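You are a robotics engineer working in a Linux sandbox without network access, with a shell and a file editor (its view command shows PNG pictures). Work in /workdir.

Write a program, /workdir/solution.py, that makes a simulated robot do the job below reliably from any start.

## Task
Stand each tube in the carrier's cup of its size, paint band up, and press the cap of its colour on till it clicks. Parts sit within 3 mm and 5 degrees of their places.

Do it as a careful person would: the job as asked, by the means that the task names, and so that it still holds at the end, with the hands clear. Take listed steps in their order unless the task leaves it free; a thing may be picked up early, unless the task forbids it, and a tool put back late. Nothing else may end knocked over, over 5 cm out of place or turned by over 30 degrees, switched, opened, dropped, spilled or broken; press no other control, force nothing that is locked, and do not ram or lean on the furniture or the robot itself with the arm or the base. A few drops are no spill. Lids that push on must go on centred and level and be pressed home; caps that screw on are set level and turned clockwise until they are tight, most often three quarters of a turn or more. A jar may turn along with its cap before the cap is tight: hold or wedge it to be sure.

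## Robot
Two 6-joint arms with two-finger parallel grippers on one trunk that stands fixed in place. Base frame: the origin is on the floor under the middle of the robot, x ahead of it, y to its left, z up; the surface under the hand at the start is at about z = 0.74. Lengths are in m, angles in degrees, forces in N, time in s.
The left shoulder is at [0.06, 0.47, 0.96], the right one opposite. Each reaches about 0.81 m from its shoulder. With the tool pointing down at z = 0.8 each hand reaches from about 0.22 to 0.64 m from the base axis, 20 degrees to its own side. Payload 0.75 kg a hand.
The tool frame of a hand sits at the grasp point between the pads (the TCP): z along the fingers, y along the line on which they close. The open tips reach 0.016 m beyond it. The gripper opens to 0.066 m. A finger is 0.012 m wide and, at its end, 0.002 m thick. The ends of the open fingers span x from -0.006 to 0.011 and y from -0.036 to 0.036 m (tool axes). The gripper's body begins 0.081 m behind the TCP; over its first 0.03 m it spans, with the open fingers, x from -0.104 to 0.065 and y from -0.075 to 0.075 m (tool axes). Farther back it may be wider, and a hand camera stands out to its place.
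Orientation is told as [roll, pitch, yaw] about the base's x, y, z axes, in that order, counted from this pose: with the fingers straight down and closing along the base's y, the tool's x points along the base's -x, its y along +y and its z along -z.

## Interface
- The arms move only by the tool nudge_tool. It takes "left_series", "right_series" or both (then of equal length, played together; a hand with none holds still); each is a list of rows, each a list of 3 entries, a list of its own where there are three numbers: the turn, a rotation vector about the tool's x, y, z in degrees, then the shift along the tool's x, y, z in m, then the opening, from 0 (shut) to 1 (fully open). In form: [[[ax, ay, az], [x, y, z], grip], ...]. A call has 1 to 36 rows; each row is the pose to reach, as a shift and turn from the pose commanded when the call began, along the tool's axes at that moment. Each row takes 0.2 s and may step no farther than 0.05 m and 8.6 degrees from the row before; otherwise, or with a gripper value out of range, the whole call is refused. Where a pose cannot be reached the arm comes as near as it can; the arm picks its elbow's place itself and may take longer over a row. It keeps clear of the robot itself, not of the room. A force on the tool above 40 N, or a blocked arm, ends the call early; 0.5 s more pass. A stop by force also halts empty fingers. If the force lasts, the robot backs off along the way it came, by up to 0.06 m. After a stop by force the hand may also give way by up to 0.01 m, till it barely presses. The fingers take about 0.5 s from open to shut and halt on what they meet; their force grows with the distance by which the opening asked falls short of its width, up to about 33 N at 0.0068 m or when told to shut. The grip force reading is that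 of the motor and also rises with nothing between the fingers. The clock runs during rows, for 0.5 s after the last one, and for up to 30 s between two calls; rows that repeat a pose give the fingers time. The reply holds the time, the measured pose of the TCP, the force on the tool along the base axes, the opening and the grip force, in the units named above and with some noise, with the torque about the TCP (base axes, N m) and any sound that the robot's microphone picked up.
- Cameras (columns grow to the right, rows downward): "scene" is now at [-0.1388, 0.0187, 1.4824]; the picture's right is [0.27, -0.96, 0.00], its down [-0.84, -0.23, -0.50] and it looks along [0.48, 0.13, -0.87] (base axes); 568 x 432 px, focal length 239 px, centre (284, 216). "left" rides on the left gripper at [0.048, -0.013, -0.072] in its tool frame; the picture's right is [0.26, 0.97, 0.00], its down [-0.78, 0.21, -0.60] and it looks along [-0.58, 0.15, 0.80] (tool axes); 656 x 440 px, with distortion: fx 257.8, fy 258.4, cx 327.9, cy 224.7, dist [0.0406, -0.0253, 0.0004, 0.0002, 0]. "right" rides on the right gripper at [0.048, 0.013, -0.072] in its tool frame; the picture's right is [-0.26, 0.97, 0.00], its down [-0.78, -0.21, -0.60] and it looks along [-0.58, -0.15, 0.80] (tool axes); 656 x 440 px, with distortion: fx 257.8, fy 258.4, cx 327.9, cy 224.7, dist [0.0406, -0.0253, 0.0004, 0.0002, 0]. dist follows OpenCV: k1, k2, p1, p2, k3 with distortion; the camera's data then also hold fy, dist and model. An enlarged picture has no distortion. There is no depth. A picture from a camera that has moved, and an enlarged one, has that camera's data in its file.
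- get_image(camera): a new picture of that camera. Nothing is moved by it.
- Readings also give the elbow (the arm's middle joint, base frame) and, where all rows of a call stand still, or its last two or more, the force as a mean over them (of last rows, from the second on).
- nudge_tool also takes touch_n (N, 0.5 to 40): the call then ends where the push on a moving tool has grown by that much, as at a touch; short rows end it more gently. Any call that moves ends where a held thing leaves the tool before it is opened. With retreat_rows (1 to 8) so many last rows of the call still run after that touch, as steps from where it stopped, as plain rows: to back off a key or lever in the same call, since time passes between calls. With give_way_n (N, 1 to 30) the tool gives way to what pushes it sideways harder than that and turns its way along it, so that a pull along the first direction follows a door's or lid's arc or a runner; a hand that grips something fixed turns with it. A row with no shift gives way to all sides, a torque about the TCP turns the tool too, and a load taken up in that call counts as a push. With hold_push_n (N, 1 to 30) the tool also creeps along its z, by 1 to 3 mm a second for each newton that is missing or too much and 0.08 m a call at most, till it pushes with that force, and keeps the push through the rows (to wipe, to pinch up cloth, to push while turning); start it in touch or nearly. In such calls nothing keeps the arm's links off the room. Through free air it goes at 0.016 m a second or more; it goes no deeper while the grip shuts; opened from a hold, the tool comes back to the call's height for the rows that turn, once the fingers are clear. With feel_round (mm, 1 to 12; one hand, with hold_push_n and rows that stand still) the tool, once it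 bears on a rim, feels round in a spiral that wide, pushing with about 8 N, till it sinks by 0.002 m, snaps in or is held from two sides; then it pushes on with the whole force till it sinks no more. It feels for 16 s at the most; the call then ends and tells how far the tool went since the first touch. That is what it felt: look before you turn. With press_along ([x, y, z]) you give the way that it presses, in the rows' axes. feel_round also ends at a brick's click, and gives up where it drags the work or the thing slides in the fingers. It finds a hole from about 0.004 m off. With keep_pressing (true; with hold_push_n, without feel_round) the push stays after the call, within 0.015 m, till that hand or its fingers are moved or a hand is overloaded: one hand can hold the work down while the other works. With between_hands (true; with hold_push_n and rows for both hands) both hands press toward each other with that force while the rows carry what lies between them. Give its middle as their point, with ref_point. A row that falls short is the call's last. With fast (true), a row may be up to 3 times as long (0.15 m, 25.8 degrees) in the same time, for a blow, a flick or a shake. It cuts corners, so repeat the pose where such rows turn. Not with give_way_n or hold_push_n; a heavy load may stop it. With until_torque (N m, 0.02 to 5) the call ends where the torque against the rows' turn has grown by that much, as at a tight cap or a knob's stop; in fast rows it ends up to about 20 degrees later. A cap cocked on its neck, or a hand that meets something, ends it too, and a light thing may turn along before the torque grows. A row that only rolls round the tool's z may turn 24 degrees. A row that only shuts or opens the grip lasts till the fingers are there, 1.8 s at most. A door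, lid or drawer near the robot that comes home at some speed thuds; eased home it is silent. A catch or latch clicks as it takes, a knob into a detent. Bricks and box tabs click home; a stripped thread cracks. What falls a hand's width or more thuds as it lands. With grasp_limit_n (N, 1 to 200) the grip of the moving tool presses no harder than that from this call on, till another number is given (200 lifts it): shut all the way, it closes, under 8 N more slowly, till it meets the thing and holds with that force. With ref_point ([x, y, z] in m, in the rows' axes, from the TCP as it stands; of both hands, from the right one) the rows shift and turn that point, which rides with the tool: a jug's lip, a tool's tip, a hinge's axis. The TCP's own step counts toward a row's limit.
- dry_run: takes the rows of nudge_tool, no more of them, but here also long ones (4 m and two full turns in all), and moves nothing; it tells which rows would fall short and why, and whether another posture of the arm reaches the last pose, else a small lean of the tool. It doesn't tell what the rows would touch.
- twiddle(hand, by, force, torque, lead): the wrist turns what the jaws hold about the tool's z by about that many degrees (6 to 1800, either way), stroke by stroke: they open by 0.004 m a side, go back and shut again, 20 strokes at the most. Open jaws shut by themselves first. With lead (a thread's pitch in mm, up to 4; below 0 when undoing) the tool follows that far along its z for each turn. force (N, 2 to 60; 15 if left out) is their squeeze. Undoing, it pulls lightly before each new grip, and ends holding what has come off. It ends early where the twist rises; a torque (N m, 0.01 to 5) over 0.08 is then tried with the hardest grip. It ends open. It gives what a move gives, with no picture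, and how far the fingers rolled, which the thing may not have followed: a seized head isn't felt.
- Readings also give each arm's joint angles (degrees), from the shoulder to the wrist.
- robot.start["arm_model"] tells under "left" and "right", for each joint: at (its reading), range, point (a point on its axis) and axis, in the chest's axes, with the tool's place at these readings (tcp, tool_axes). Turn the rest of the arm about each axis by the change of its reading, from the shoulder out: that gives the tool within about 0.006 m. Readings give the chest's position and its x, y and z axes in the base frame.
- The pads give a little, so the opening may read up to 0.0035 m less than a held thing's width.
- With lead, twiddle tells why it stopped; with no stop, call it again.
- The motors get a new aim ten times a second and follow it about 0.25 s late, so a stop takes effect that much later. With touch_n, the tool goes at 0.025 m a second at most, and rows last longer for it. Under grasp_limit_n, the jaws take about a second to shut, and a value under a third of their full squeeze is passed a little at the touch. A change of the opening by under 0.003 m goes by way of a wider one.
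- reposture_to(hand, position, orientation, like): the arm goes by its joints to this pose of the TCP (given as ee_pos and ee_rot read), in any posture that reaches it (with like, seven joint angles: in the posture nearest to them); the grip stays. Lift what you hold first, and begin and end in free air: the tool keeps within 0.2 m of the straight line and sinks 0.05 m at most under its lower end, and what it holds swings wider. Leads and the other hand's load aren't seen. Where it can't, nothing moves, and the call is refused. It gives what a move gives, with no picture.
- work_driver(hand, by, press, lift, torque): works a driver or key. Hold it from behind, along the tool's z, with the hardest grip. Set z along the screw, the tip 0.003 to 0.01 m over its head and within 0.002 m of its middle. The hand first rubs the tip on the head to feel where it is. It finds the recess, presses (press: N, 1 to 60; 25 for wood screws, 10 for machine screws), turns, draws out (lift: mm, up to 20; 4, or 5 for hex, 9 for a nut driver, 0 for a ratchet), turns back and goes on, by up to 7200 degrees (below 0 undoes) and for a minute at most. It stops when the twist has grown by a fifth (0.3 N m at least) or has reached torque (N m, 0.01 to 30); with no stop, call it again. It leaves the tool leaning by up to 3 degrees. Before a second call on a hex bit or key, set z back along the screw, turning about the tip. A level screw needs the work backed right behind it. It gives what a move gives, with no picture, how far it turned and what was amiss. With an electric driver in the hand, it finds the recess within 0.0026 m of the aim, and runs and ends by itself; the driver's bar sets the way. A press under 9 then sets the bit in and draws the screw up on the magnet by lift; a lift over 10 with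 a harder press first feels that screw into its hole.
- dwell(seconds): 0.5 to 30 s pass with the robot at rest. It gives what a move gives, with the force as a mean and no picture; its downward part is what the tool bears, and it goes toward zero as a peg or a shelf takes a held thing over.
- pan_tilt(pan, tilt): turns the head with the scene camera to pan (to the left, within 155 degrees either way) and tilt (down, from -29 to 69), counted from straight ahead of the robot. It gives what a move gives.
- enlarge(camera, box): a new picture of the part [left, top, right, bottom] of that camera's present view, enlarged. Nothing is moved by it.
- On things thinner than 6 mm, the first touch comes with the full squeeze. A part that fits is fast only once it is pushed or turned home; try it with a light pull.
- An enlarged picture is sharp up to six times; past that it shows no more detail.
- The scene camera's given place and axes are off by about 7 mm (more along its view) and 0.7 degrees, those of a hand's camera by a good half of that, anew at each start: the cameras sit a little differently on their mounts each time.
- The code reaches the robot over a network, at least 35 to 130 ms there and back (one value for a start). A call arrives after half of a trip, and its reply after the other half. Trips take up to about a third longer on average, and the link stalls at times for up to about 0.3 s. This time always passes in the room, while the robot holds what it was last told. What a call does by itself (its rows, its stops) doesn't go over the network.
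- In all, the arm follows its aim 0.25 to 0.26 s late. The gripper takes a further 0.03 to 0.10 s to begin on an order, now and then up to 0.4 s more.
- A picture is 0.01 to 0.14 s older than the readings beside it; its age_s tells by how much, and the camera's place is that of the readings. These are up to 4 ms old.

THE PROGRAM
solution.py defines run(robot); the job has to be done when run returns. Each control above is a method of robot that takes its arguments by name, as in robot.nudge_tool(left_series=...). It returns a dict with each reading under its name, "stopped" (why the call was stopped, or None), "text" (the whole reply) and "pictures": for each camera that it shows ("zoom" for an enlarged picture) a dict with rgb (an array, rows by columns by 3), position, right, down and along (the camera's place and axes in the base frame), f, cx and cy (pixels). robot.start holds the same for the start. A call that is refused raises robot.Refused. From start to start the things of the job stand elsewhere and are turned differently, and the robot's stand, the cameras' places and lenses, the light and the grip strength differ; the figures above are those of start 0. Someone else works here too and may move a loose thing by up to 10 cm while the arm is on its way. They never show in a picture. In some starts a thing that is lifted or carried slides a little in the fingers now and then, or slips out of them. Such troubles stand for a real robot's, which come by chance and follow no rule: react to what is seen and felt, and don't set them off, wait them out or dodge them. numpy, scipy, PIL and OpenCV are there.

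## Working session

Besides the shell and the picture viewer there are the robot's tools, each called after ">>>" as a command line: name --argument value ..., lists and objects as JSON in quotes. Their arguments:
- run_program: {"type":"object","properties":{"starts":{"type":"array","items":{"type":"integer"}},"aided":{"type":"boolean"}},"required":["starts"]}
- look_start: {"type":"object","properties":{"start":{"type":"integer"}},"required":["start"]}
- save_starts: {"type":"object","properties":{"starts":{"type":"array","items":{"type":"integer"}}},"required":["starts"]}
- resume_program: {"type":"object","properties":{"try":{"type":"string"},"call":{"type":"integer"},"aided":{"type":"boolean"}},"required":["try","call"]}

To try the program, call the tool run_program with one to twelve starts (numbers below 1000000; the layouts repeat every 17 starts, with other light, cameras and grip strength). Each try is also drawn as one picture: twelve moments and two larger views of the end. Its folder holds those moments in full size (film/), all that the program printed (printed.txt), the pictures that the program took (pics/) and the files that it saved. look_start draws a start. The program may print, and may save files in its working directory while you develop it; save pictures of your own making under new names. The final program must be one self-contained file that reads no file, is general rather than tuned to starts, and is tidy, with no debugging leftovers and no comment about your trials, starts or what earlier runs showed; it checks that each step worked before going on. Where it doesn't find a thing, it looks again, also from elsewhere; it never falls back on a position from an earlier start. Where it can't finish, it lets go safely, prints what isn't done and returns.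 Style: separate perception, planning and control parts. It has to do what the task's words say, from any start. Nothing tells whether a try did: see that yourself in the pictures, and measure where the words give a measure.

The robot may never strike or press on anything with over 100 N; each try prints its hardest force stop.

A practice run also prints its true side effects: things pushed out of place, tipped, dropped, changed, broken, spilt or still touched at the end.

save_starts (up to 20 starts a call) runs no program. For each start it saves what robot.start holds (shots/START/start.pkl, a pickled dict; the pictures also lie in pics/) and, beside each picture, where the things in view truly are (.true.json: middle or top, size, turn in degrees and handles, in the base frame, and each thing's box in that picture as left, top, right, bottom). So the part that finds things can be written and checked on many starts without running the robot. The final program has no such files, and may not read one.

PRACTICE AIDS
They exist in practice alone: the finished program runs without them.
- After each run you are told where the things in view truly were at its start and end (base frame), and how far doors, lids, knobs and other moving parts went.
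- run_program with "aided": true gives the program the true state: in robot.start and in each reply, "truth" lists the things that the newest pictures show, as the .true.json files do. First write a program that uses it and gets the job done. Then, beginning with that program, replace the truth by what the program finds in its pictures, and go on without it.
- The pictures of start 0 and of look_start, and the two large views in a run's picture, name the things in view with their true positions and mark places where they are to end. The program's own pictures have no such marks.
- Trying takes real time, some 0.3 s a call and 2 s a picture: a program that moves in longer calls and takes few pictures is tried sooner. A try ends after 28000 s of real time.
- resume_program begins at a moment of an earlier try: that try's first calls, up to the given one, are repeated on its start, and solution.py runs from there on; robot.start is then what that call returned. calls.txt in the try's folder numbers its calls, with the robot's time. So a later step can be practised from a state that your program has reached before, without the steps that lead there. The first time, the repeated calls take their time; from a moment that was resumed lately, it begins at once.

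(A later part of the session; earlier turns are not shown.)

```bash
cd /workdir/dev; cat src/c_vision.py src/d_eyes.py
```

```text
# --------------------------------------------------------------------------
# Perception: fitting outlines to a picture
# --------------------------------------------------------------------------

def log_colour(rgb):
    return np.log(np.maximum(rgb, 0) + 20)


def tint_rise(change, tints):
    """How strongly a change of log colour looks like entering each tint."""
    steel = ~np.any(tints, axis=-1)
    return np.where(steel, length(change), np.sum(change * tints, axis=-1))


class View:
    """A picture with its lens; points are given in the camera's frame."""

    def __init__(self, camera, picture):
        self.node = ("camera", camera)
        self.rgb = np.asarray(picture["rgb"], np.float32)
        self.size = np.array(self.rgb.shape[1::-1])
        self.focal = np.array([picture["f"], picture.get("fy", picture["f"])])
        self.centre = np.array([picture["cx"], picture["cy"]]) - 0.5
        self.lens = picture.get("dist", np.zeros(5))
        self.smooth = cv2.GaussianBlur(self.rgb, (0, 0), 0.6)
        self.slope_maps = {}

    def project(self, points):
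        x, y = (points[..., i] / np.maximum(points[..., 2], 1e-3) for i in (0, 1))
        k1, k2, p1, p2, k3 = self.lens
        r2 = np.minimum(x * x + y * y, 2.6)
        gain = 1 + r2 * (k1 + r2 * (k2 + r2 * k3))
        bent = np.stack([x * gain + 2 * p1 * x * y + p2 * (r2 + 2 * x * x),
                         y * gain + p1 * (r2 + 2 * y * y) + 2 * p2 * x * y], axis=-1)
        return bent * self.focal + self.centre

    def shows(self, points, border=3):
        pixels = self.project(points)
        inside = np.all((pixels > border) & (pixels < self.size - 1 - border), axis=-1)
        return inside & (points[..., 2] > 0.01)

    def sample(self, pixels):
        return cv2.remap(self.smooth, pixels.astype(np.float32), None, cv2.INTER_CUBIC,
                         borderMode=cv2.BORDER_REPLICATE)

    def slopes(self, pixels, blur):
        """The step of log colour along the rows and the columns."""
        if blur not in self.slope_maps:
            soft = cv2.GaussianBlur(log_colour(self.rgb), (0, 0), blur)
            maps = 2.5 * blur * np.stack(np.gradient(soft, axis=(1, 0)), axis=2)
            maps[[0, -1]] = maps[:, [0, -1]] = 0
            self.slope_maps[blur] = maps
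        index = np.clip(np.rint(pixels).astype(int), 0, self.size - 1)
        return self.slope_maps[blur][index[..., 1], index[..., 0]]


class Trace:
    """The part of an outline that a view shows, in pixels."""

    def __init__(self, view, part, pose, hidden):
        whole = part.outline(inverse(pose)[:3, 3])
        outline = whole[view.shows(carry(pose, whole[:, :3]))]
        outline = outline[~hidden(pose, outline)]
        points, tangents, outwards, self.tints = np.split(outline, 4, axis=1)
        self.pixels = view.project(carry(pose, points))
        self.count, self.seen = len(points), len(points) / len(whole)
        gradient = np.stack([(view.project(carry(pose, points + step)) - self.pixels) / 1e-5
                             for step in 1e-5 * np.eye(3)], axis=-1)
        along = unit(np.einsum("nij,nj->ni", gradient, tangents))
        normals = along[:, ::-1] * (1, -1)
        ways = np.einsum("ni,nij,nj->n", normals, gradient, outwards)
        self.normals = normals * np.sign(ways)[:, None]
        self.motion = np.concatenate([gradient, np.cross(points[:, None], gradient)], axis=-1)
        self.scale = view.focal[0] / length(carry(pose, points))


class OutlineFit:
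    """Finds a part near where it is expected in a view."""

    LEAST_POINTS = 20
    TRIALS = 1200

    def __init__(self, view, part, hidden):
        self.view, self.part, self.hidden = view, part, hidden

    def trace(self, pose):
        return Trace(self.view, self.part, pose, self.hidden)

    def fit(self, pose, covariance):
        """The best match as a sighting, or None if too little is in view."""
        values, vectors = np.linalg.eigh(covariance)
        root = vectors * np.sqrt(np.maximum(values, 0))
        trace = self.trace(pose)
        if trace.count < self.LEAST_POINTS:
            return None
        steps = self.search(trace, root)
        for reach in (4.0, 2.5, 1.5):
            fitted = pose @ from_twist(root @ steps)
            trace = self.trace(fitted)
            if trace.count < self.LEAST_POINTS:
                return None
            reach *= max(1.0, np.median(trace.scale) / 4000)
            rows, offsets, near = self.match(trace, root, steps, reach)
            steps = steps + np.linalg.solve(root.T @ rows.T @ rows @ root + np.eye(6),
                                            root.T @ rows.T @ offsets - steps)
        basis, weights = np.linalg.qr(rows)
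        return Sighting(fitted, weights, basis.T @ offsets, trace.seen, np.mean(near), length(steps))

    def search(self, trace, root):
        """Try many poses from the covariance, on ever sharper edge maps."""
        some = np.unique(np.linspace(0, trace.count - 1, 90).astype(int))
        modes = trace.motion[some] @ root
        _, sizes, axes = np.linalg.svd(modes.reshape(-1, 6), full_matrices=False)
        sizes = sizes / np.sqrt(len(some)) + 1e-9
        random = np.random.default_rng(0)
        best, stride = np.zeros((1, 6)), 1.4 * sizes[0]
        while stride > 1.2:
            jumps = random.normal(size=(self.TRIALS, 6)) * np.minimum(1.4, stride / sizes)
            trials = np.vstack([best, np.resize(best, jumps.shape) + jumps @ axes])
            pixels = trace.pixels[some] + np.einsum("nij,kj->kni", modes, trials)
            blur = 2 ** int(np.clip(np.log2(stride / 3), 0, 3))
            slopes = self.view.slopes(pixels, blur)
            change = -np.einsum("knic,ni->knc", slopes, trace.normals[some])
            scores = np.mean(np.tanh(tint_rise(change, trace.tints[some]) / 0.4), axis=1)
            scores -= 0.004 * np.sum(trials ** 2, axis=1)
            best, stride = trials[np.argsort(-scores)[:20]], stride / 2.2
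        return best[0]

    def find_edges(self, trace, reach):
        """For each point, how far out along its normal the likeliest edge lies.

        Against a background of the part's own tint, any change counts.
        """
        places = np.arange(-np.ceil(reach) - 2.5, np.ceil(reach) + 2.6, 0.5)
        across = trace.pixels[:, None] + places[:, None] * trace.normals[:, None]
        along = (trace.normals[:, ::-1] * (1, -1))[:, None]
        profile = np.mean([self.view.sample(across + k * along) for k in (-1, 0, 1)], axis=0)
        steep = length(profile[:, 5:-3] - profile[:, 3:-5])
        logs, tints = log_colour(profile), trace.tints[:, None]
        inside, outside = logs[:, 1:-9], logs[:, 9:-1]
        alike = (np.sum(outside * tints, axis=-1) > 0.6) & (np.sum(inside * tints, axis=-1) > 0.2)
        rise = tint_rise(inside - outside, tints * ~alike[..., None])
        before, here, after = steep[:, :-2], steep[:, 1:-1], steep[:, 2:]
        places = places[5:-5] + 0.25 * (before - after) / np.minimum(before - 2 * here + after, -1e-6)
        worth = np.tanh(rise / 0.4) * np.exp(-0.5 * (places / reach) ** 2)
        worth *= (here >= before) & (here > after) & (rise > 0.12) & (here > 3)
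        index = np.arange(trace.count), np.argmax(worth, axis=1)
        return np.where(worth[index] > 0, places[index], 0), worth[index] > 0

    def match(self, trace, root, steps, reach):
        """Weighted equations for the twist that takes the trace onto the edges.

        Stray edges count less, and an even swelling of the outline, which blur
        can cause, is partly put down to the picture.
        """
        offsets, found = self.find_edges(trace, reach)
        rows = np.einsum("ni,nij->nj", trace.normals, trace.motion)
        noise = np.hypot(0.45, 0.00015 * trace.scale)
        design = np.c_[rows @ root, np.full(trace.count, 0.3)]
        misses = offsets
        for _ in range(4):
            weights = found / noise / (1 + (misses / np.maximum(noise, reach / 3)) ** 2)
            weighted = design * weights[:, None]
            change = np.linalg.solve(weighted.T @ weighted + np.eye(7),
                                     weighted.T @ (offsets * weights) - np.r_[steps, 0])
            misses = offsets - design @ change
        weights = weights * 0.6
        swell = 0.3 * weights
        damping = (1 - 1 / np.sqrt(1 + swell @ swell)) / max(swell @ swell, 1e-9)
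        equations = np.c_[rows, offsets] * weights[:, None]
        equations -= damping * np.outer(swell, swell @ equations)
        return equations[:, :6], equations[:, 6], found & (np.abs(misses) < 1.7 * noise)


# --------------------------------------------------------------------------
# Perception: looking at the parts and searching for them
# --------------------------------------------------------------------------

FOUND, MISSING, HIDDEN = "found", "missing", "hidden"
WORK_AREA = np.array([[0.12, -0.62], [0.85, 0.62]])
Guess = namedtuple("Guess", "parent pose covariance")


def box_around(centre, size):
    return centre + size * np.array(list(itertools.product((-1, 1), repeat=3)))


class Eyes:
    """Takes pictures and corrects the belief with what they show."""

    GOOD_SHARE = 0.55
    WELL_SEEN = 0.3
    MOST_SURPRISE = 4.5
    MOST_ZOOM = 6
    LEEWAY = {"carrier": spreads(10, 10, 0, 0, 0, 4), "held": spreads(8, 1, 8, 1, 10, 1),
              "seated": spreads(1.5, 1.5, 3, 2, 2, 0), "loose": spreads(10, 10, 4, 1, 1, 6)}

    def __init__(self, rig, belief):
        self.rig, self.belief, self.missed = rig, belief, set()
        self.whole = {name: self.admit(name, picture)
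                      for name, picture in rig.robot.start["pictures"].items()}

    def admit(self, camera, picture):
        self.belief.take_mount(camera, picture_pose(picture))
        return View(camera, picture)

    def take(self, camera, focus=None):
        """A view of the camera, enlarged around the focus points if any."""
        self.rig.come_to_rest()
        if focus is None:
            return self.admit(camera, self.rig.picture(camera))
        whole = self.whole[camera]
        pixels = whole.project(carry(inverse(self.belief.pose(whole.node)), focus))
        low, high = (np.clip(ends, 0, whole.size) for ends in (pixels.min(0), pixels.max(0)))
        size = whole.size * np.clip(np.max((high - low) / whole.size), 1 / self.MOST_ZOOM, 1)
        corner = np.clip((low + high - size) / 2, 0, whole.size - size)
        box = [int(round(value)) for value in np.r_[corner, corner + size]]
        return self.admit(camera, self.rig.picture(camera, box))

    def hider(self, view, part):
        """A test of which points of the part's outline can't be made out."""
        belief = self.belief
        camera = belief.pose(view.node)
        eye = camera[:3, 3]
        balls = np.vstack([belief.arm_balls(side) for side in SIDES])
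        balls[:, 3] += 0.02 * length(balls[:, :3] - eye)
        others = solids({other: pose for other, pose in belief.layout().items()
                         if other is not part})

        def hidden(pose, outline):
            pose = camera @ pose
            points = carry(pose, outline[:, :3])
            itself = Cylinders(part.cylinders(pose))
            mask = (balls_hide(balls, eye, points) | others.hide(eye, points, 0.0004)
                    | itself.hide(eye, points, -0.0004))
            if isinstance(part, Carrier):
                black = np.all(outline[:, 9:] == TINTS["black"], axis=1)
                beside = carry(pose, outline[:, :3] + 0.002 * outline[:, 6:9])
                mask |= black & (itself.hide(eye, beside, 0, beyond=True)
                                 | balls_hide(balls, eye, beside, beyond=True))
            return mask

        return hidden

    def sight(self, view, part, leeway=None):
        pose, covariance = self.belief.expect(part, view.node)
        if leeway is not None:
            covariance = covariance + in_frame(leeway, self.belief.local[part][:3, :3])
        return OutlineFit(view, part, self.hider(view, part)).fit(pose, covariance)

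    def convincing(self, sighting):
        return (sighting is not None and sighting.share > self.GOOD_SHARE
                and sighting.surprise < self.MOST_SURPRISE)

    def leeway(self, part):
        parent = self.belief.parent[part]
        return self.LEEWAY["carrier" if isinstance(part, Carrier) else "loose" if parent is None
                           else "held" if parent in SIDES else "seated"]

    def find(self, view, part):
        """Look for a part where it should be, then a little way around."""
        sighting = self.sight(view, part)
        if sighting is None:
            return HIDDEN
        if not self.convincing(sighting):
            if sighting.seen < self.WELL_SEEN:
                return HIDDEN
            sighting = self.sight(view, part, self.leeway(part))
            if not self.convincing(sighting) or sighting.seen < self.WELL_SEEN:
                return MISSING
            self.belief.doubt(part, self.leeway(part))
        self.belief.fuse(part, view.node, sighting)
        self.missed.discard(part)
        return FOUND

    def look(self, camera, parts, focus=None):
        view = self.take(camera, focus)
        return {part: self.find(view, part) for part in parts if self.belief.knows(part)}

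    def observe(self, camera, parts, helpers=(), focus=None):
        """Look with a camera and, enlarged, with helping ones; every part must show."""
        results = [self.look(camera, parts)] + [self.look(name, parts, focus) for name in helpers]
        for part in parts:
            if not any(result[part] == FOUND for result in results):
                self.missed.add(part)
                raise Setback("the %s isn't seen where it was" % part.name)


class Survey:
    """Finds the parts anywhere on the table, with a camera that stands still."""

    SURE_SHARE = 0.7
    HEADINGS = np.arange(0, 360, 30) * DEG

    def __init__(self, eyes, camera):
        self.eyes, self.belief, self.camera = eyes, eyes.belief, camera
        self.close_ups = []

    @property
    def viewpoint(self):
        return self.belief.pose(("camera", self.camera))

    def overviews(self):
        """A hand's whole picture, or the scene camera's of each half of the table."""
        if self.camera in SIDES:
            return [self.eyes.take(self.camera)]
        return [self.eyes.take(self.camera, np.array([(x, y, TABLE) for x in WORK_AREA[:, 0]
                                                      for y in (0, edge)]))
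                for edge in WORK_AREA[:, 1]]

    @staticmethod
    def grid(step):
        xs, ys = (np.arange(low, high, step) for low, high in WORK_AREA.T)
        return np.stack(np.meshgrid(xs, ys, indexing="ij"), axis=-1)

    def seen_from_above(self, step, height):
        """A map of the log colour at a height, with that of the table taken off."""
        places = self.grid(step)
        points = np.concatenate([places, np.full(places.shape[:-1] + (1,), height)], axis=-1)
        points = carry(inverse(self.viewpoint), points)
        colours = np.full(points.shape, np.nan)
        for view in self.overviews:
            shown = view.shows(points)
            colours[shown] = log_colour(view.sample(view.project(points)))[shown]
        rows, columns = np.array(colours.shape[:2]) // 5
        table = np.nanmedian(colours[rows:-rows, columns:-columns], axis=(0, 1))
        return np.nan_to_num(colours - table)

    def close_up(self, centre, size):
        for view in self.close_ups:
            if view.shows(carry(inverse(self.viewpoint), box_around(centre, size))).all():
                return view
        view = self.eyes.take(self.camera, box_around(centre, size + (0.01, 0.05, 0)))
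        self.close_ups.append(view)
        return view

    def view_of(self, part, pose):
        if self.camera in SIDES:
            return self.overviews[0]
        if isinstance(part, Carrier):
            return self.close_up(pose[:3, 3], np.abs(pose[:3, 0]) * 0.12 + (0.06, 0.06, 0.04))
        return self.close_up(pose[:3, 3], np.abs(pose[:3, 2]) * part.half + (0.04, 0.04, 0.02))

    def patches(self, part, height, step=0.002):
        """The middles of small patches of a part's colour that no other part accounts for."""
        change = self.seen_from_above(step, height)
        rises = np.stack([change @ TINTS[name] for name in TUBE_RADII])
        own = change @ TINTS[part.colour]
        mask = (own > 0.45) & (own >= rises.max(axis=0) - 1e-6)
        _, _, stats, middles = cv2.connectedComponentsWithStats(mask.astype(np.uint8))
        sizes = stats[:, 2:4].max(axis=1) * step
        areas = stats[:, 4] * step ** 2
        spots = [np.r_[WORK_AREA[0] + middles[i, ::-1] * step, height]
                 for i in np.argsort(-areas) if areas[i] > 4e-5 and sizes[i] < 0.085]
        others = solids({other: pose for other, pose in self.belief.layout().items()
                         if getattr(other, "colour", None) == part.colour})
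        eye = self.viewpoint[:3, 3]
        return [spot for spot in spots[:5] if not others.hide(eye, spot[None], 0.002, True)[0]]

    def carrier_guesses(self, carrier, step=0.004):
        """Poses at which four black spots in a row stand on a light plate."""
        grid = self.grid(step)
        dark = self.seen_from_above(step, TABLE + 0.027)
        dark = cv2.blur(np.clip(dark @ TINTS["black"] / 0.9, 0, 1), (5, 5))
        light = self.seen_from_above(step, TABLE + carrier.floor)
        light = (light @ TINTS["grey"] > 0.2) & (light @ TINTS["black"] < 0.3)
        light = cv2.blur(light.astype(float), (3, 3))
        cups = np.array([(x, 0) for x in carrier.cups.values()])
        plate = np.array([(x, y) for x in np.linspace(-0.135, 0.135, 7) for y in (-0.038, 0.029)])

        def mean_at(image, middles, points):
            index = np.rint((middles[:, None] + points - WORK_AREA[0]) / step).astype(int)
            index = np.clip(index, 0, np.array(image.shape) - 1)
            return image[index[..., 0], index[..., 1]].mean(axis=1)

        spots = grid[(dark > 0.6) & (cv2.blur(light, (21, 21)) > 0.1)]
        guesses = []
        for heading in np.arange(0, 360, 4) * DEG if len(spots) else ():
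            axes = rotation(0, 0, heading)
            turn = axes[:2, :2].T
            middles = spots - cups[2] @ turn
            scores = 2 * mean_at(dark, middles, cups @ turn) + mean_at(light, middles, plate @ turn)
            guesses.append((scores.max(), np.r_[middles[scores.argmax()], TABLE], axes))
        guesses.sort(key=lambda guess: -guess[0])
        yield [Guess(None, pose_of(middle, axes), spreads(6, 6, 0.3, 0.1, 0.1, 3))
               for _, middle, axes in guesses[:8]]

    def seated_guesses(self, part):
        if not self.belief.knows(part.mate) or lean_of(self.belief.pose(part.mate)) > 10 * DEG:
            return []
        return [Guess(part.mate, part.home(self.belief.layout()), Eyes.LEEWAY["seated"])]

    def cap_guesses(self, cap):
        """On its tube or on the table; failing that, on its side or on something low."""
        yield self.seated_guesses(cap) + [
            Guess(None, pose_of(spot), spreads(6, 6, 0.3, 0.3, 0.3, 0))
            for spot in self.patches(cap, TABLE + cap.half)]
        yield [Guess(None, lying(spot, heading), spreads(6, 6, 2, 1, 1, 10))
               for spot in self.patches(cap, TABLE + cap.radius) for heading in self.HEADINGS[:6]
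               ] + [Guess(None, pose_of(spot), spreads(6, 6, 5, 8, 8, 0))
                    for spot in self.patches(cap, TABLE + cap.half + Carrier.floor)]

    def tube_guesses(self, tube):
        """In its cup, in the rack or on the table; failing that, leaning or on end."""
        band = pose_of(-np.mean(tube.band) * UP)
        rails = Cylinders(self.belief.fixtures)
        spots = [spot for spot in self.patches(tube, TABLE + tube.height_in_rack)
                 if not self.belief.fixtures or rails.gap(np.r_[spot, 0][None]) < 0.02]
        spots = spots or self.patches(tube, TABLE + tube.radius)
        yield self.seated_guesses(tube) + [
            Guess(None, lying(spot, heading) @ band, spreads(9, 9, 4, 0.7, 0.7, 10))
            for spot in spots for heading in self.HEADINGS]
        yield [Guess(None, lying(spot, heading) @ band, spreads(10, 10, 10, 8, 8, 10))
               for spot in self.patches(tube, TABLE + tube.radius + 0.015)
               for heading in self.HEADINGS
               ] + [Guess(None, pose_of(spot) @ band, spreads(8, 8, 4, 4, 4, 0))
                    for spot in self.patches(tube, TABLE + 0.097)]

    def confirm(self, part):
        """Whether a part is seen about where it was, or is merely hidden there."""
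        if not self.belief.knows(part):
            return False
        result = self.eyes.find(self.view_of(part, self.belief.pose(part)), part)
        return result != MISSING and part not in self.eyes.missed

    def try_guess(self, part, guess):
        view = self.view_of(part, guess.pose)
        self.belief.hang(part, *guess)
        sighting = self.eyes.sight(view, part)
        self.belief.forget(part)
        return sighting.share if sighting else 0, guess, view, sighting

    def search(self, part):
        """Try the guesses for a part, the likely ones first, and keep the best fit."""
        self.belief.forget(part)
        rounds = {Carrier: self.carrier_guesses, Cap: self.cap_guesses, Tube: self.tube_guesses}
        for guesses in filter(None, rounds[type(part)](part)):
            share, guess, view, sighting = max((self.try_guess(part, guess) for guess in guesses),
                                               key=lambda result: result[0])
            if share > self.SURE_SHARE:
                self.belief.hang(part, *guess)
                self.belief.fuse(part, view.node, sighting)
                self.eyes.missed.discard(part)
                return True
        return False
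```

```bash
cd /workdir/dev; cat src/e_plan.py
```

```text
# --------------------------------------------------------------------------
# Planning
# --------------------------------------------------------------------------

Stance = namedtuple("Stance", "cost side grip q")
NO_STANCE = Stance(np.inf, None, None, None)


def cheapest(options):
    return min(options, key=lambda option: option.cost, default=NO_STANCE)


def possible(stance, deed):
    if stance.cost == np.inf:
        raise Setback("there is no way to " + deed)
    return stance


def dearer(stance, extra):
    return stance._replace(cost=stance.cost + extra)


def grip_pose(slant, height, depth):
    """A part's pose in the tool frame.

    The fingers are slanted from its axis, meet it so high above its middle,
    and hold it so far beyond the tool's centre point.
    """
    axes = tool_axes(0, slant).T
    return pose_of((PAD_X, 0, depth) - height * axes[:, 2], axes)


def rests_upright(part, grip):
    """Whether the hand would clear the table with the part standing on it."""
    return isinstance(part, Cap) and -grip[2, 2] > np.cos(62 * DEG)


def opening_for(part):
    return min(2 * part.radius + 0.02, FULL_OPENING)


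class Planner:
    """Chooses grips, postures and paths; postures are true joint angles."""

    LIFT = 0.06
    EASY, DETOUR = 8, 5
    LEAST_GAP = 0.004
    TRAVEL_GAP = 0.03
    ROOM = np.array([[0.0, -0.75, TABLE], [0.83, 0.75, 1.4]])

    def __init__(self, belief, carrier):
        self.belief, self.chains, self.carrier = belief, belief.chains, carrier
        self.unlucky = {side: np.zeros((0, 6)) for side in SIDES}
        self.pedestals = [np.r_[chain.shoulder[:2], TABLE + 0.05, UP, 0.05, 0.09]
                          for chain in self.chains.values()]

    # Single postures

    def obstacles(self, layout, without=()):
        kept = {part: pose for part, pose in layout.items()
                if part not in without and self.belief.parent.get(part) not in SIDES}
        return solids(kept, self.belief.fixtures + self.pedestals)

    def margin(self, side, q):
        return self.chains[side].margin(q - self.belief.errors[side][0])

    def strain(self, side, q):
        """How awkward a posture is: near a stop, straight, or like one that failed."""
        margin, wrist, elbow = self.margin(side, q) / DEG, abs(q[4]) / DEG, q[2] / DEG
        if margin < 2 or wrist < 10 or elbow < 22:
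            return np.inf
        return (max(0, 12 - margin) ** 2 / 50 + max(0, 28 - wrist) ** 2 / 120
                + max(0, 45 - elbow) ** 2 / 250 + 0.25 * abs(q[3]) + 0.05 * abs(q[5])
                + np.sum(np.exp(-(length(self.unlucky[side] - q) / (25 * DEG)) ** 2)))

    def avoid(self, side):
        self.unlucky[side] = np.vstack([self.unlucky[side], self.belief.true_joints(side)])

    def follow(self, side, q, tool):
        """The posture for a tool pose that lies nearest to a given one."""
        near = [posture + np.round((q - posture) / (2 * np.pi)) * 2 * np.pi
                for posture in self.chains[side].postures(tool)]
        best = min(near, key=lambda posture: length(posture - q), default=None)
        return best if best is not None and self.margin(side, best) > 0 else None

    def gap(self, side, q, opening, obstacles):
        fingers, body = self.chains[side].balls(q, opening)
        above_table = min(np.min(body[:, 2] - body[:, 3]),
                          np.min(fingers[:, 2] - fingers[:, 3]) + 0.02) - TABLE
        return min(obstacles.gap(np.vstack([fingers, body])), above_table)

    def stance(self, side, part, grip, pose, obstacles, way_out=UP):
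        """The best posture that has the part at a pose and can draw back."""
        tool, options = pose @ inverse(grip), []
        for q in self.chains[side].postures(tool):
            cost = self.strain(side, q)
            back = self.follow(side, q, shifted(tool, self.LIFT * way_out)) if cost < np.inf else None
            if back is None or np.max(np.abs(back - q)) > 45 * DEG:
                continue
            gap = min(self.gap(side, posture, opening_for(part), obstacles)
                      for posture in (q, (q + back) / 2, back))
            if gap > self.LEAST_GAP:
                cost += 0.3 * min(self.strain(side, back), 5) + 4 * max(0, 1 - gap / 0.025) ** 2
                options.append(Stance(cost, side, grip, q))
        return cheapest(options)

    def best_stance(self, side, part, grip, pose, obstacles):
        """The best stance among the ways round the part's axis."""
        if abs(pose[2, 2]) > 0.7:
            spins = [(0, angle) for angle in np.arange(0, 360, 10) * DEG]
        else:
            down = np.arctan2(-pose[2, 1], -pose[2, 0])
            spins = [(abs(roll) / 10, down + roll * DEG) for roll in (0, -10, 10, -20, 20)]
        return cheapest(dearer(self.stance(side, part, grip, spun(pose, angle), obstacles), extra)
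                        for extra, angle in spins)

    # Moving a part

    def grips(self, part, pose=pose_of(UP), height=0.017):
        """The grips worth trying for a part that lies at a pose, with their costs."""
        if isinstance(part, Tube):
            depth = max(0.002, TABLE + 0.02 - pose[2, 3])
            return [(abs(slant - 72) / 15, grip_pose(slant * DEG, height, depth))
                    for slant in (58, 65, 72, 80, 90)]
        lean = lean_of(pose) / DEG
        slants = ((0, 15, 30, 40, 48, 55) if lean < 45 else
                  (45, 55, 70, 90) if lean < 135 else (125, 135, 145))
        return [(abs(slant - 30) / 30, grip_pose(slant * DEG, 0.002 * np.sign(90 - slant), 0.009))
                for slant in slants]

    def placing(self, side, part, grip, layout):
        without = (part, part.mate) if isinstance(part, Cap) else (part,)
        return self.best_stance(side, part, grip, part.home(layout), self.obstacles(layout, without))

    def best_placing(self, part, layout, sides=SIDES, **grip_options):
        return cheapest(dearer(self.placing(side, part, grip, layout), extra) for side in sides
                        for extra, grip in self.grips(part, **grip_options))

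    def pushing(self, cap, layout):
        """A stance with the shut fingertips just over a cap that sits on its tube."""
        options = []
        for side, slant in itertools.product(SIDES, np.array([0, 15, 30, 45, 60]) * DEG):
            grip = grip_pose(slant, cap.half + 0.003 + 0.0085 * np.sin(slant), 0.016)
            options.append(dearer(self.placing(side, cap, grip, layout), 3 * slant))
        return cheapest(options)

    def picking(self, part, layout, onward, **grip_options):
        """The best stance for picking a part, given what each grip costs later on."""
        obstacles, options = self.obstacles(layout, (part,)), []
        for side in SIDES:
            for extra, grip in self.grips(part, layout[part], **grip_options):
                stance = self.best_stance(side, part, grip, layout[part], obstacles)
                if stance.cost < np.inf:
                    options.append(dearer(stance, extra + onward(side, grip).cost))
        return cheapest(options)

    def direct_picking(self, part, layout):
        return self.picking(part, layout, lambda side, grip: self.placing(side, part, grip, layout))

    def best_picking(self, part, layout):
        direct = self.direct_picking(part, layout)
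        if direct.cost < self.EASY:
            return direct
        return cheapest([direct, self.picking(part, layout, self.passing_on(part, layout),
                                              height=-0.014)])

    def passing_on(self, part, layout):
        """A function from a hand and its grip to the stance that passes the part on.

        A tube goes to the other hand, which grips it higher up.  Otherwise
        the part goes to a place on the table where it can be gripped anew.
        """
        obstacles = self.obstacles(layout, (part,))

        @functools.lru_cache(None)
        def rests(upright):
            return [(self.direct_picking(part, {**layout, part: rest}).cost, rest)
                    for rest in self.rests(part, obstacles, upright)]

        def onward(side, grip):
            height = inverse(grip)[2, 3] + 0.04
            if isinstance(part, Tube) and height < part.half - 0.012:
                taking = self.best_placing(part, layout, [OTHER[side]], height=height)
                if taking.cost < np.inf:
                    return dearer(taking, self.DETOUR)
            return cheapest(
                dearer(self.best_stance(side, part, grip, rest, obstacles), self.DETOUR + cost)
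                for cost, rest in rests(rests_upright(part, grip)) if cost < np.inf)

        return onward

    def rests(self, part, obstacles, upright):
        """Poses in which a part can rest at the roomiest places of the table."""
        spots = [np.array([x, y, TABLE]) for x in np.arange(0.28, 0.61, 0.08)
                 for y in np.arange(-0.32, 0.33, 0.08)]
        rooms = [obstacles.gap(np.r_[spot, part.half][None]) for spot in spots]
        ranks = np.argsort([0.3 * abs(spot[1]) - min(room, 0.1) for spot, room in zip(spots, rooms)])
        spots = [spots[i] for i in ranks if rooms[i] > 0.045]
        if upright:
            return [pose_of(spot + part.half * UP) for spot in spots[:6]]
        height = max(part.radius, 0.017) if isinstance(part, Tube) else part.radius
        return [lying(spot + height * UP, heading) for spot in spots[:3]
                for heading in np.arange(0, 360, 45) * DEG]

    def resting(self, side, part):
        """A stance that puts a held part down anywhere on the table."""
        obstacles, grip = self.obstacles(self.belief.layout()), self.belief.local[part]
        return cheapest(self.best_stance(side, part, grip, rest, obstacles)
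                        for rest in self.rests(part, obstacles, rests_upright(part, grip)))

    def order(self, caps):
        """The order in which finished tubes are least in the way of the rest."""
        layout, row = self.belief.layout(), list(self.carrier.cups)

        def neighbours(cap, others):
            return frozenset(other for other in others
                             if abs(row.index(other.colour) - row.index(cap.colour)) == 1)

        @functools.lru_cache(None)
        def cost_of(cap, done):
            later = dict(layout)
            for finished in done | {cap}:
                for part in (finished.mate, finished):
                    later[part] = part.home(later)
            return sum(min(self.best_placing(part, later).cost, 100) for part in (cap.mate, cap))

        return min(itertools.permutations(caps), key=lambda order: sum(
            cost_of(cap, neighbours(cap, order[:i])) for i, cap in enumerate(order)))

    def meeting(self, tube, giver, grip):
        """Stances for the giving and the taking hand, with the tube upright."""
        obstacles, options = self.obstacles(self.belief.layout()), []
        for x, turn, spread in itertools.product((0.36, 0.44), (-20, 0, 20), (50, 65, 80)):
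            stances = []
            for side, hold in ((giver, self.belief.local[tube]), (OTHER[giver], grip)):
                heading = rotation(0, 0, (turn - self.chains[side].sign * spread) * DEG)
                fingers = inverse(hold)[:3, 2]
                pose = spun(pose_of((x, 0, 1.0), heading), -np.arctan2(fingers[1], fingers[0]))
                way_out = -pose[:3, :3] @ fingers
                stances.append(self.stance(side, tube, hold, pose, obstacles, way_out))
            options.append((sum(stance.cost for stance in stances) + (80 - spread) / 30, stances))
        cost, stances = min(options, key=lambda option: option[0])
        if cost == np.inf:
            raise Setback("the hands can't meet to pass the %s" % tube.name)
        return stances

    # Looking and travelling

    def viewpoint(self, side, target, bearing, rise, distance, roll):
        """The postures that show a target in the free part of the hand's picture."""
        sight = tool_axes(bearing, np.pi / 2 - rise)[:, 2]
        axes = rotation(*sight * roll) @ tool_axes(bearing, np.pi / 2 - rise - 16 * DEG)
        eye = target - distance * sight
        tool = pose_of(eye - axes @ self.chains[side].camera[:3, 3], axes)
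        return eye, [q for q in self.chains[side].postures(tool) if self.strain(side, q) < np.inf]

    def bearing(self, side, target):
        return np.arctan2(*(target - self.chains[side].shoulder)[1::-1])

    def calibration_postures(self, side, target):
        """A few very different postures from which the hand sees the target."""
        obstacles, postures = self.obstacles(self.belief.layout()), []
        for turn, rise, roll in ((0, 70, 0), (0, 65, 70), (35, 35, 0), (-35, 35, 0), (0, 65, -70)):
            for distance in (0.27, 0.31, 0.36, 0.42):
                _, options = self.viewpoint(side, target, self.bearing(side, target) + turn * DEG,
                                            rise * DEG, distance, roll * DEG)
                options = [q for q in options if self.gap(side, q, FULL_OPENING, obstacles) > 0.055]
                if options:
                    postures.append(min(options, key=lambda q: self.strain(side, q)))
                    break
        return postures

    def overlooking(self, side, target):
        """A posture from which the hand looks steeply down on the target, if any."""
        obstacles = self.obstacles(self.belief.layout())
        for rise, distance, turn in itertools.product((70, 55, 42), (0.32, 0.38, 0.45), (0, 30, -30)):
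            _, options = self.viewpoint(side, target, self.bearing(side, target) + turn * DEG,
                                        rise * DEG, distance, 0)
            for q in sorted(options, key=lambda q: self.strain(side, q)):
                high = self.chains[side].pose(q)[2, 3] > TABLE + 0.19
                if high and self.gap(side, q, FULL_OPENING, obstacles) > 0.055:
                    return q
        return None

    def waiting(self, part, stance):
        """A posture above a stance, with the part clear of any tube that stands."""
        tool, home = self.chains[stance.side].pose(stance.q), part.home(self.belief.layout())
        tops = [pose[2, 3] + other.half for other, pose in self.belief.layout().items()
                if self.belief.parent[other] in self.belief.parts]
        least = part.depth + 0.035
        highest = max([top + 0.015 - (home[2, 3] - part.half) for top in tops] + [least])
        posture = stance.q
        for rise in np.linspace(0, highest, 7):
            above = self.follow(stance.side, posture, shifted(tool, rise * UP))
            if above is None or np.max(np.abs(above - posture)) > 25 * DEG:
                if rise <= least:
                    raise Setback("the %s arm can't wait above the %s" % (stance.side, part.mate.name))
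                break
            posture = above
        return posture

    def watching(self, side, points, worker):
        """A posture that shows the points from across the working hand's way."""
        other, target = OTHER[side], points.mean(axis=0)
        obstacles = self.obstacles(self.belief.layout())
        standing = self.obstacles(self.belief.layout(), (self.carrier,))
        at_work = np.vstack(self.chains[other].balls(worker, FULL_OPENING))
        swept = np.vstack([at_work, at_work + (0, 0, 0.04, 0), self.belief.arm_balls(other)])
        across = self.chains[other].pose(worker)[:3, 1]
        options = []
        for turn, rise, distance, roll in itertools.product(
                np.arange(-90, 91, 15), (25, 38, 50), (0.24, 0.3, 0.38, 0.46), (0, -50, 50)):
            bearing = self.bearing(side, target) + turn * DEG
            eye, postures = self.viewpoint(side, target, bearing, rise * DEG, distance, roll * DEG)
            if postures:
                blocked = balls_hide(at_work, eye, points) | standing.hide(eye, points, 0.004)
                cost = (10 * blocked.mean() + 6 * distance + abs(rise - 35) / 30
                        + 2 * (1 - abs(across[:2] @ (np.cos(bearing), np.sin(bearing)))))
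                options += [Stance(cost + 0.5 * self.strain(side, q), side, None, q) for q in postures]
        for option in sorted(options, key=lambda option: option.cost):
            balls = np.vstack(self.chains[side].balls(option.q, FULL_OPENING))
            if min(self.gap(side, option.q, FULL_OPENING, obstacles), ball_gap(balls, swept)) > 0.04:
                return option.q
        return None

    def parked(self, side):
        chain = self.chains[side]
        place = chain.shoulder + (0.24, 0.08 * chain.sign, 0.06)
        return chain.postures(pose_of(place, tool_axes(self.bearing(side, place), 0)))[0]

    def travel_gap(self, side):
        """A function that tells how much room a posture leaves the arm and its load."""
        belief, chain = self.belief, self.chains[side]
        obstacles, other = self.obstacles(belief.layout()), belief.arm_balls(OTHER[side])
        held, foreign = belief.held_by(side), belief.held_by(OTHER[side])
        load = carry_balls(belief.local[held], held.balls()) if held else np.zeros((0, 4))
        if foreign:
            other = np.vstack([other, carry_balls(belief.pose(foreign), foreign.balls())])

        def gap(q):
            tool = chain.pose(q)
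            balls = np.vstack(chain.balls(q, belief.openings[side]) + (carry_balls(tool, load),))
            walls = min(np.min(tool[:3, 3] - self.ROOM[0]), np.min(self.ROOM[1] - tool[:3, 3]))
            return min(obstacles.gap(balls), ball_gap(balls, other), walls,
                       np.min(balls[:, 2] - balls[:, 3]) - TABLE)

        return gap

    def route(self, side, goal):
        """Postures to pass through, in straight lines of the joints, to the goal."""
        chain, start, gap = self.chains[side], self.belief.true_joints(side), self.travel_gap(side)
        ends = [(chain.pose(q)[:3, 3], gap(q) - 0.003) for q in (start, goal)]

        def needed(q):
            place = chain.pose(q)[:3, 3]
            return min([self.TRAVEL_GAP] + [room + 0.1 * length(place - end) for end, room in ends])

        def clear(path):
            for a, b in zip(path, path[1:]):
                count = int(np.max(np.abs(b - a)) / (3 * DEG)) + 2
                if any(gap(q) < needed(q) for q in np.linspace(a, b, count)):
                    return False
            return True

        def raised(q, rise):
            above = self.follow(side, q, shifted(chain.pose(q), rise * UP)) if rise else None
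            return [] if above is None else [above]

        rises = sorted(itertools.product((0, 0.05, 0.1, 0.15), repeat=2), key=sum)
        random = np.random.default_rng(0)
        for attempt in range(20 * len(rises)):
            first, last = rises[attempt % len(rises)]
            detour = []
            if attempt >= len(rises):
                middle = (start + goal) / 2 + random.normal(size=6) * (0.25, 0.2, 0.25, 0.4, 0.4, 0.4)
                detour = [np.clip(middle - (0, 0.35, 0, 0, 0, 0), chain.low + 0.1, chain.high - 0.1)]
            path = [start] + raised(start, first) + detour + raised(goal, last) + [goal]
            if clear(path):
                return path[1:]
        raise Setback("there is no free way for the %s arm" % side)
```

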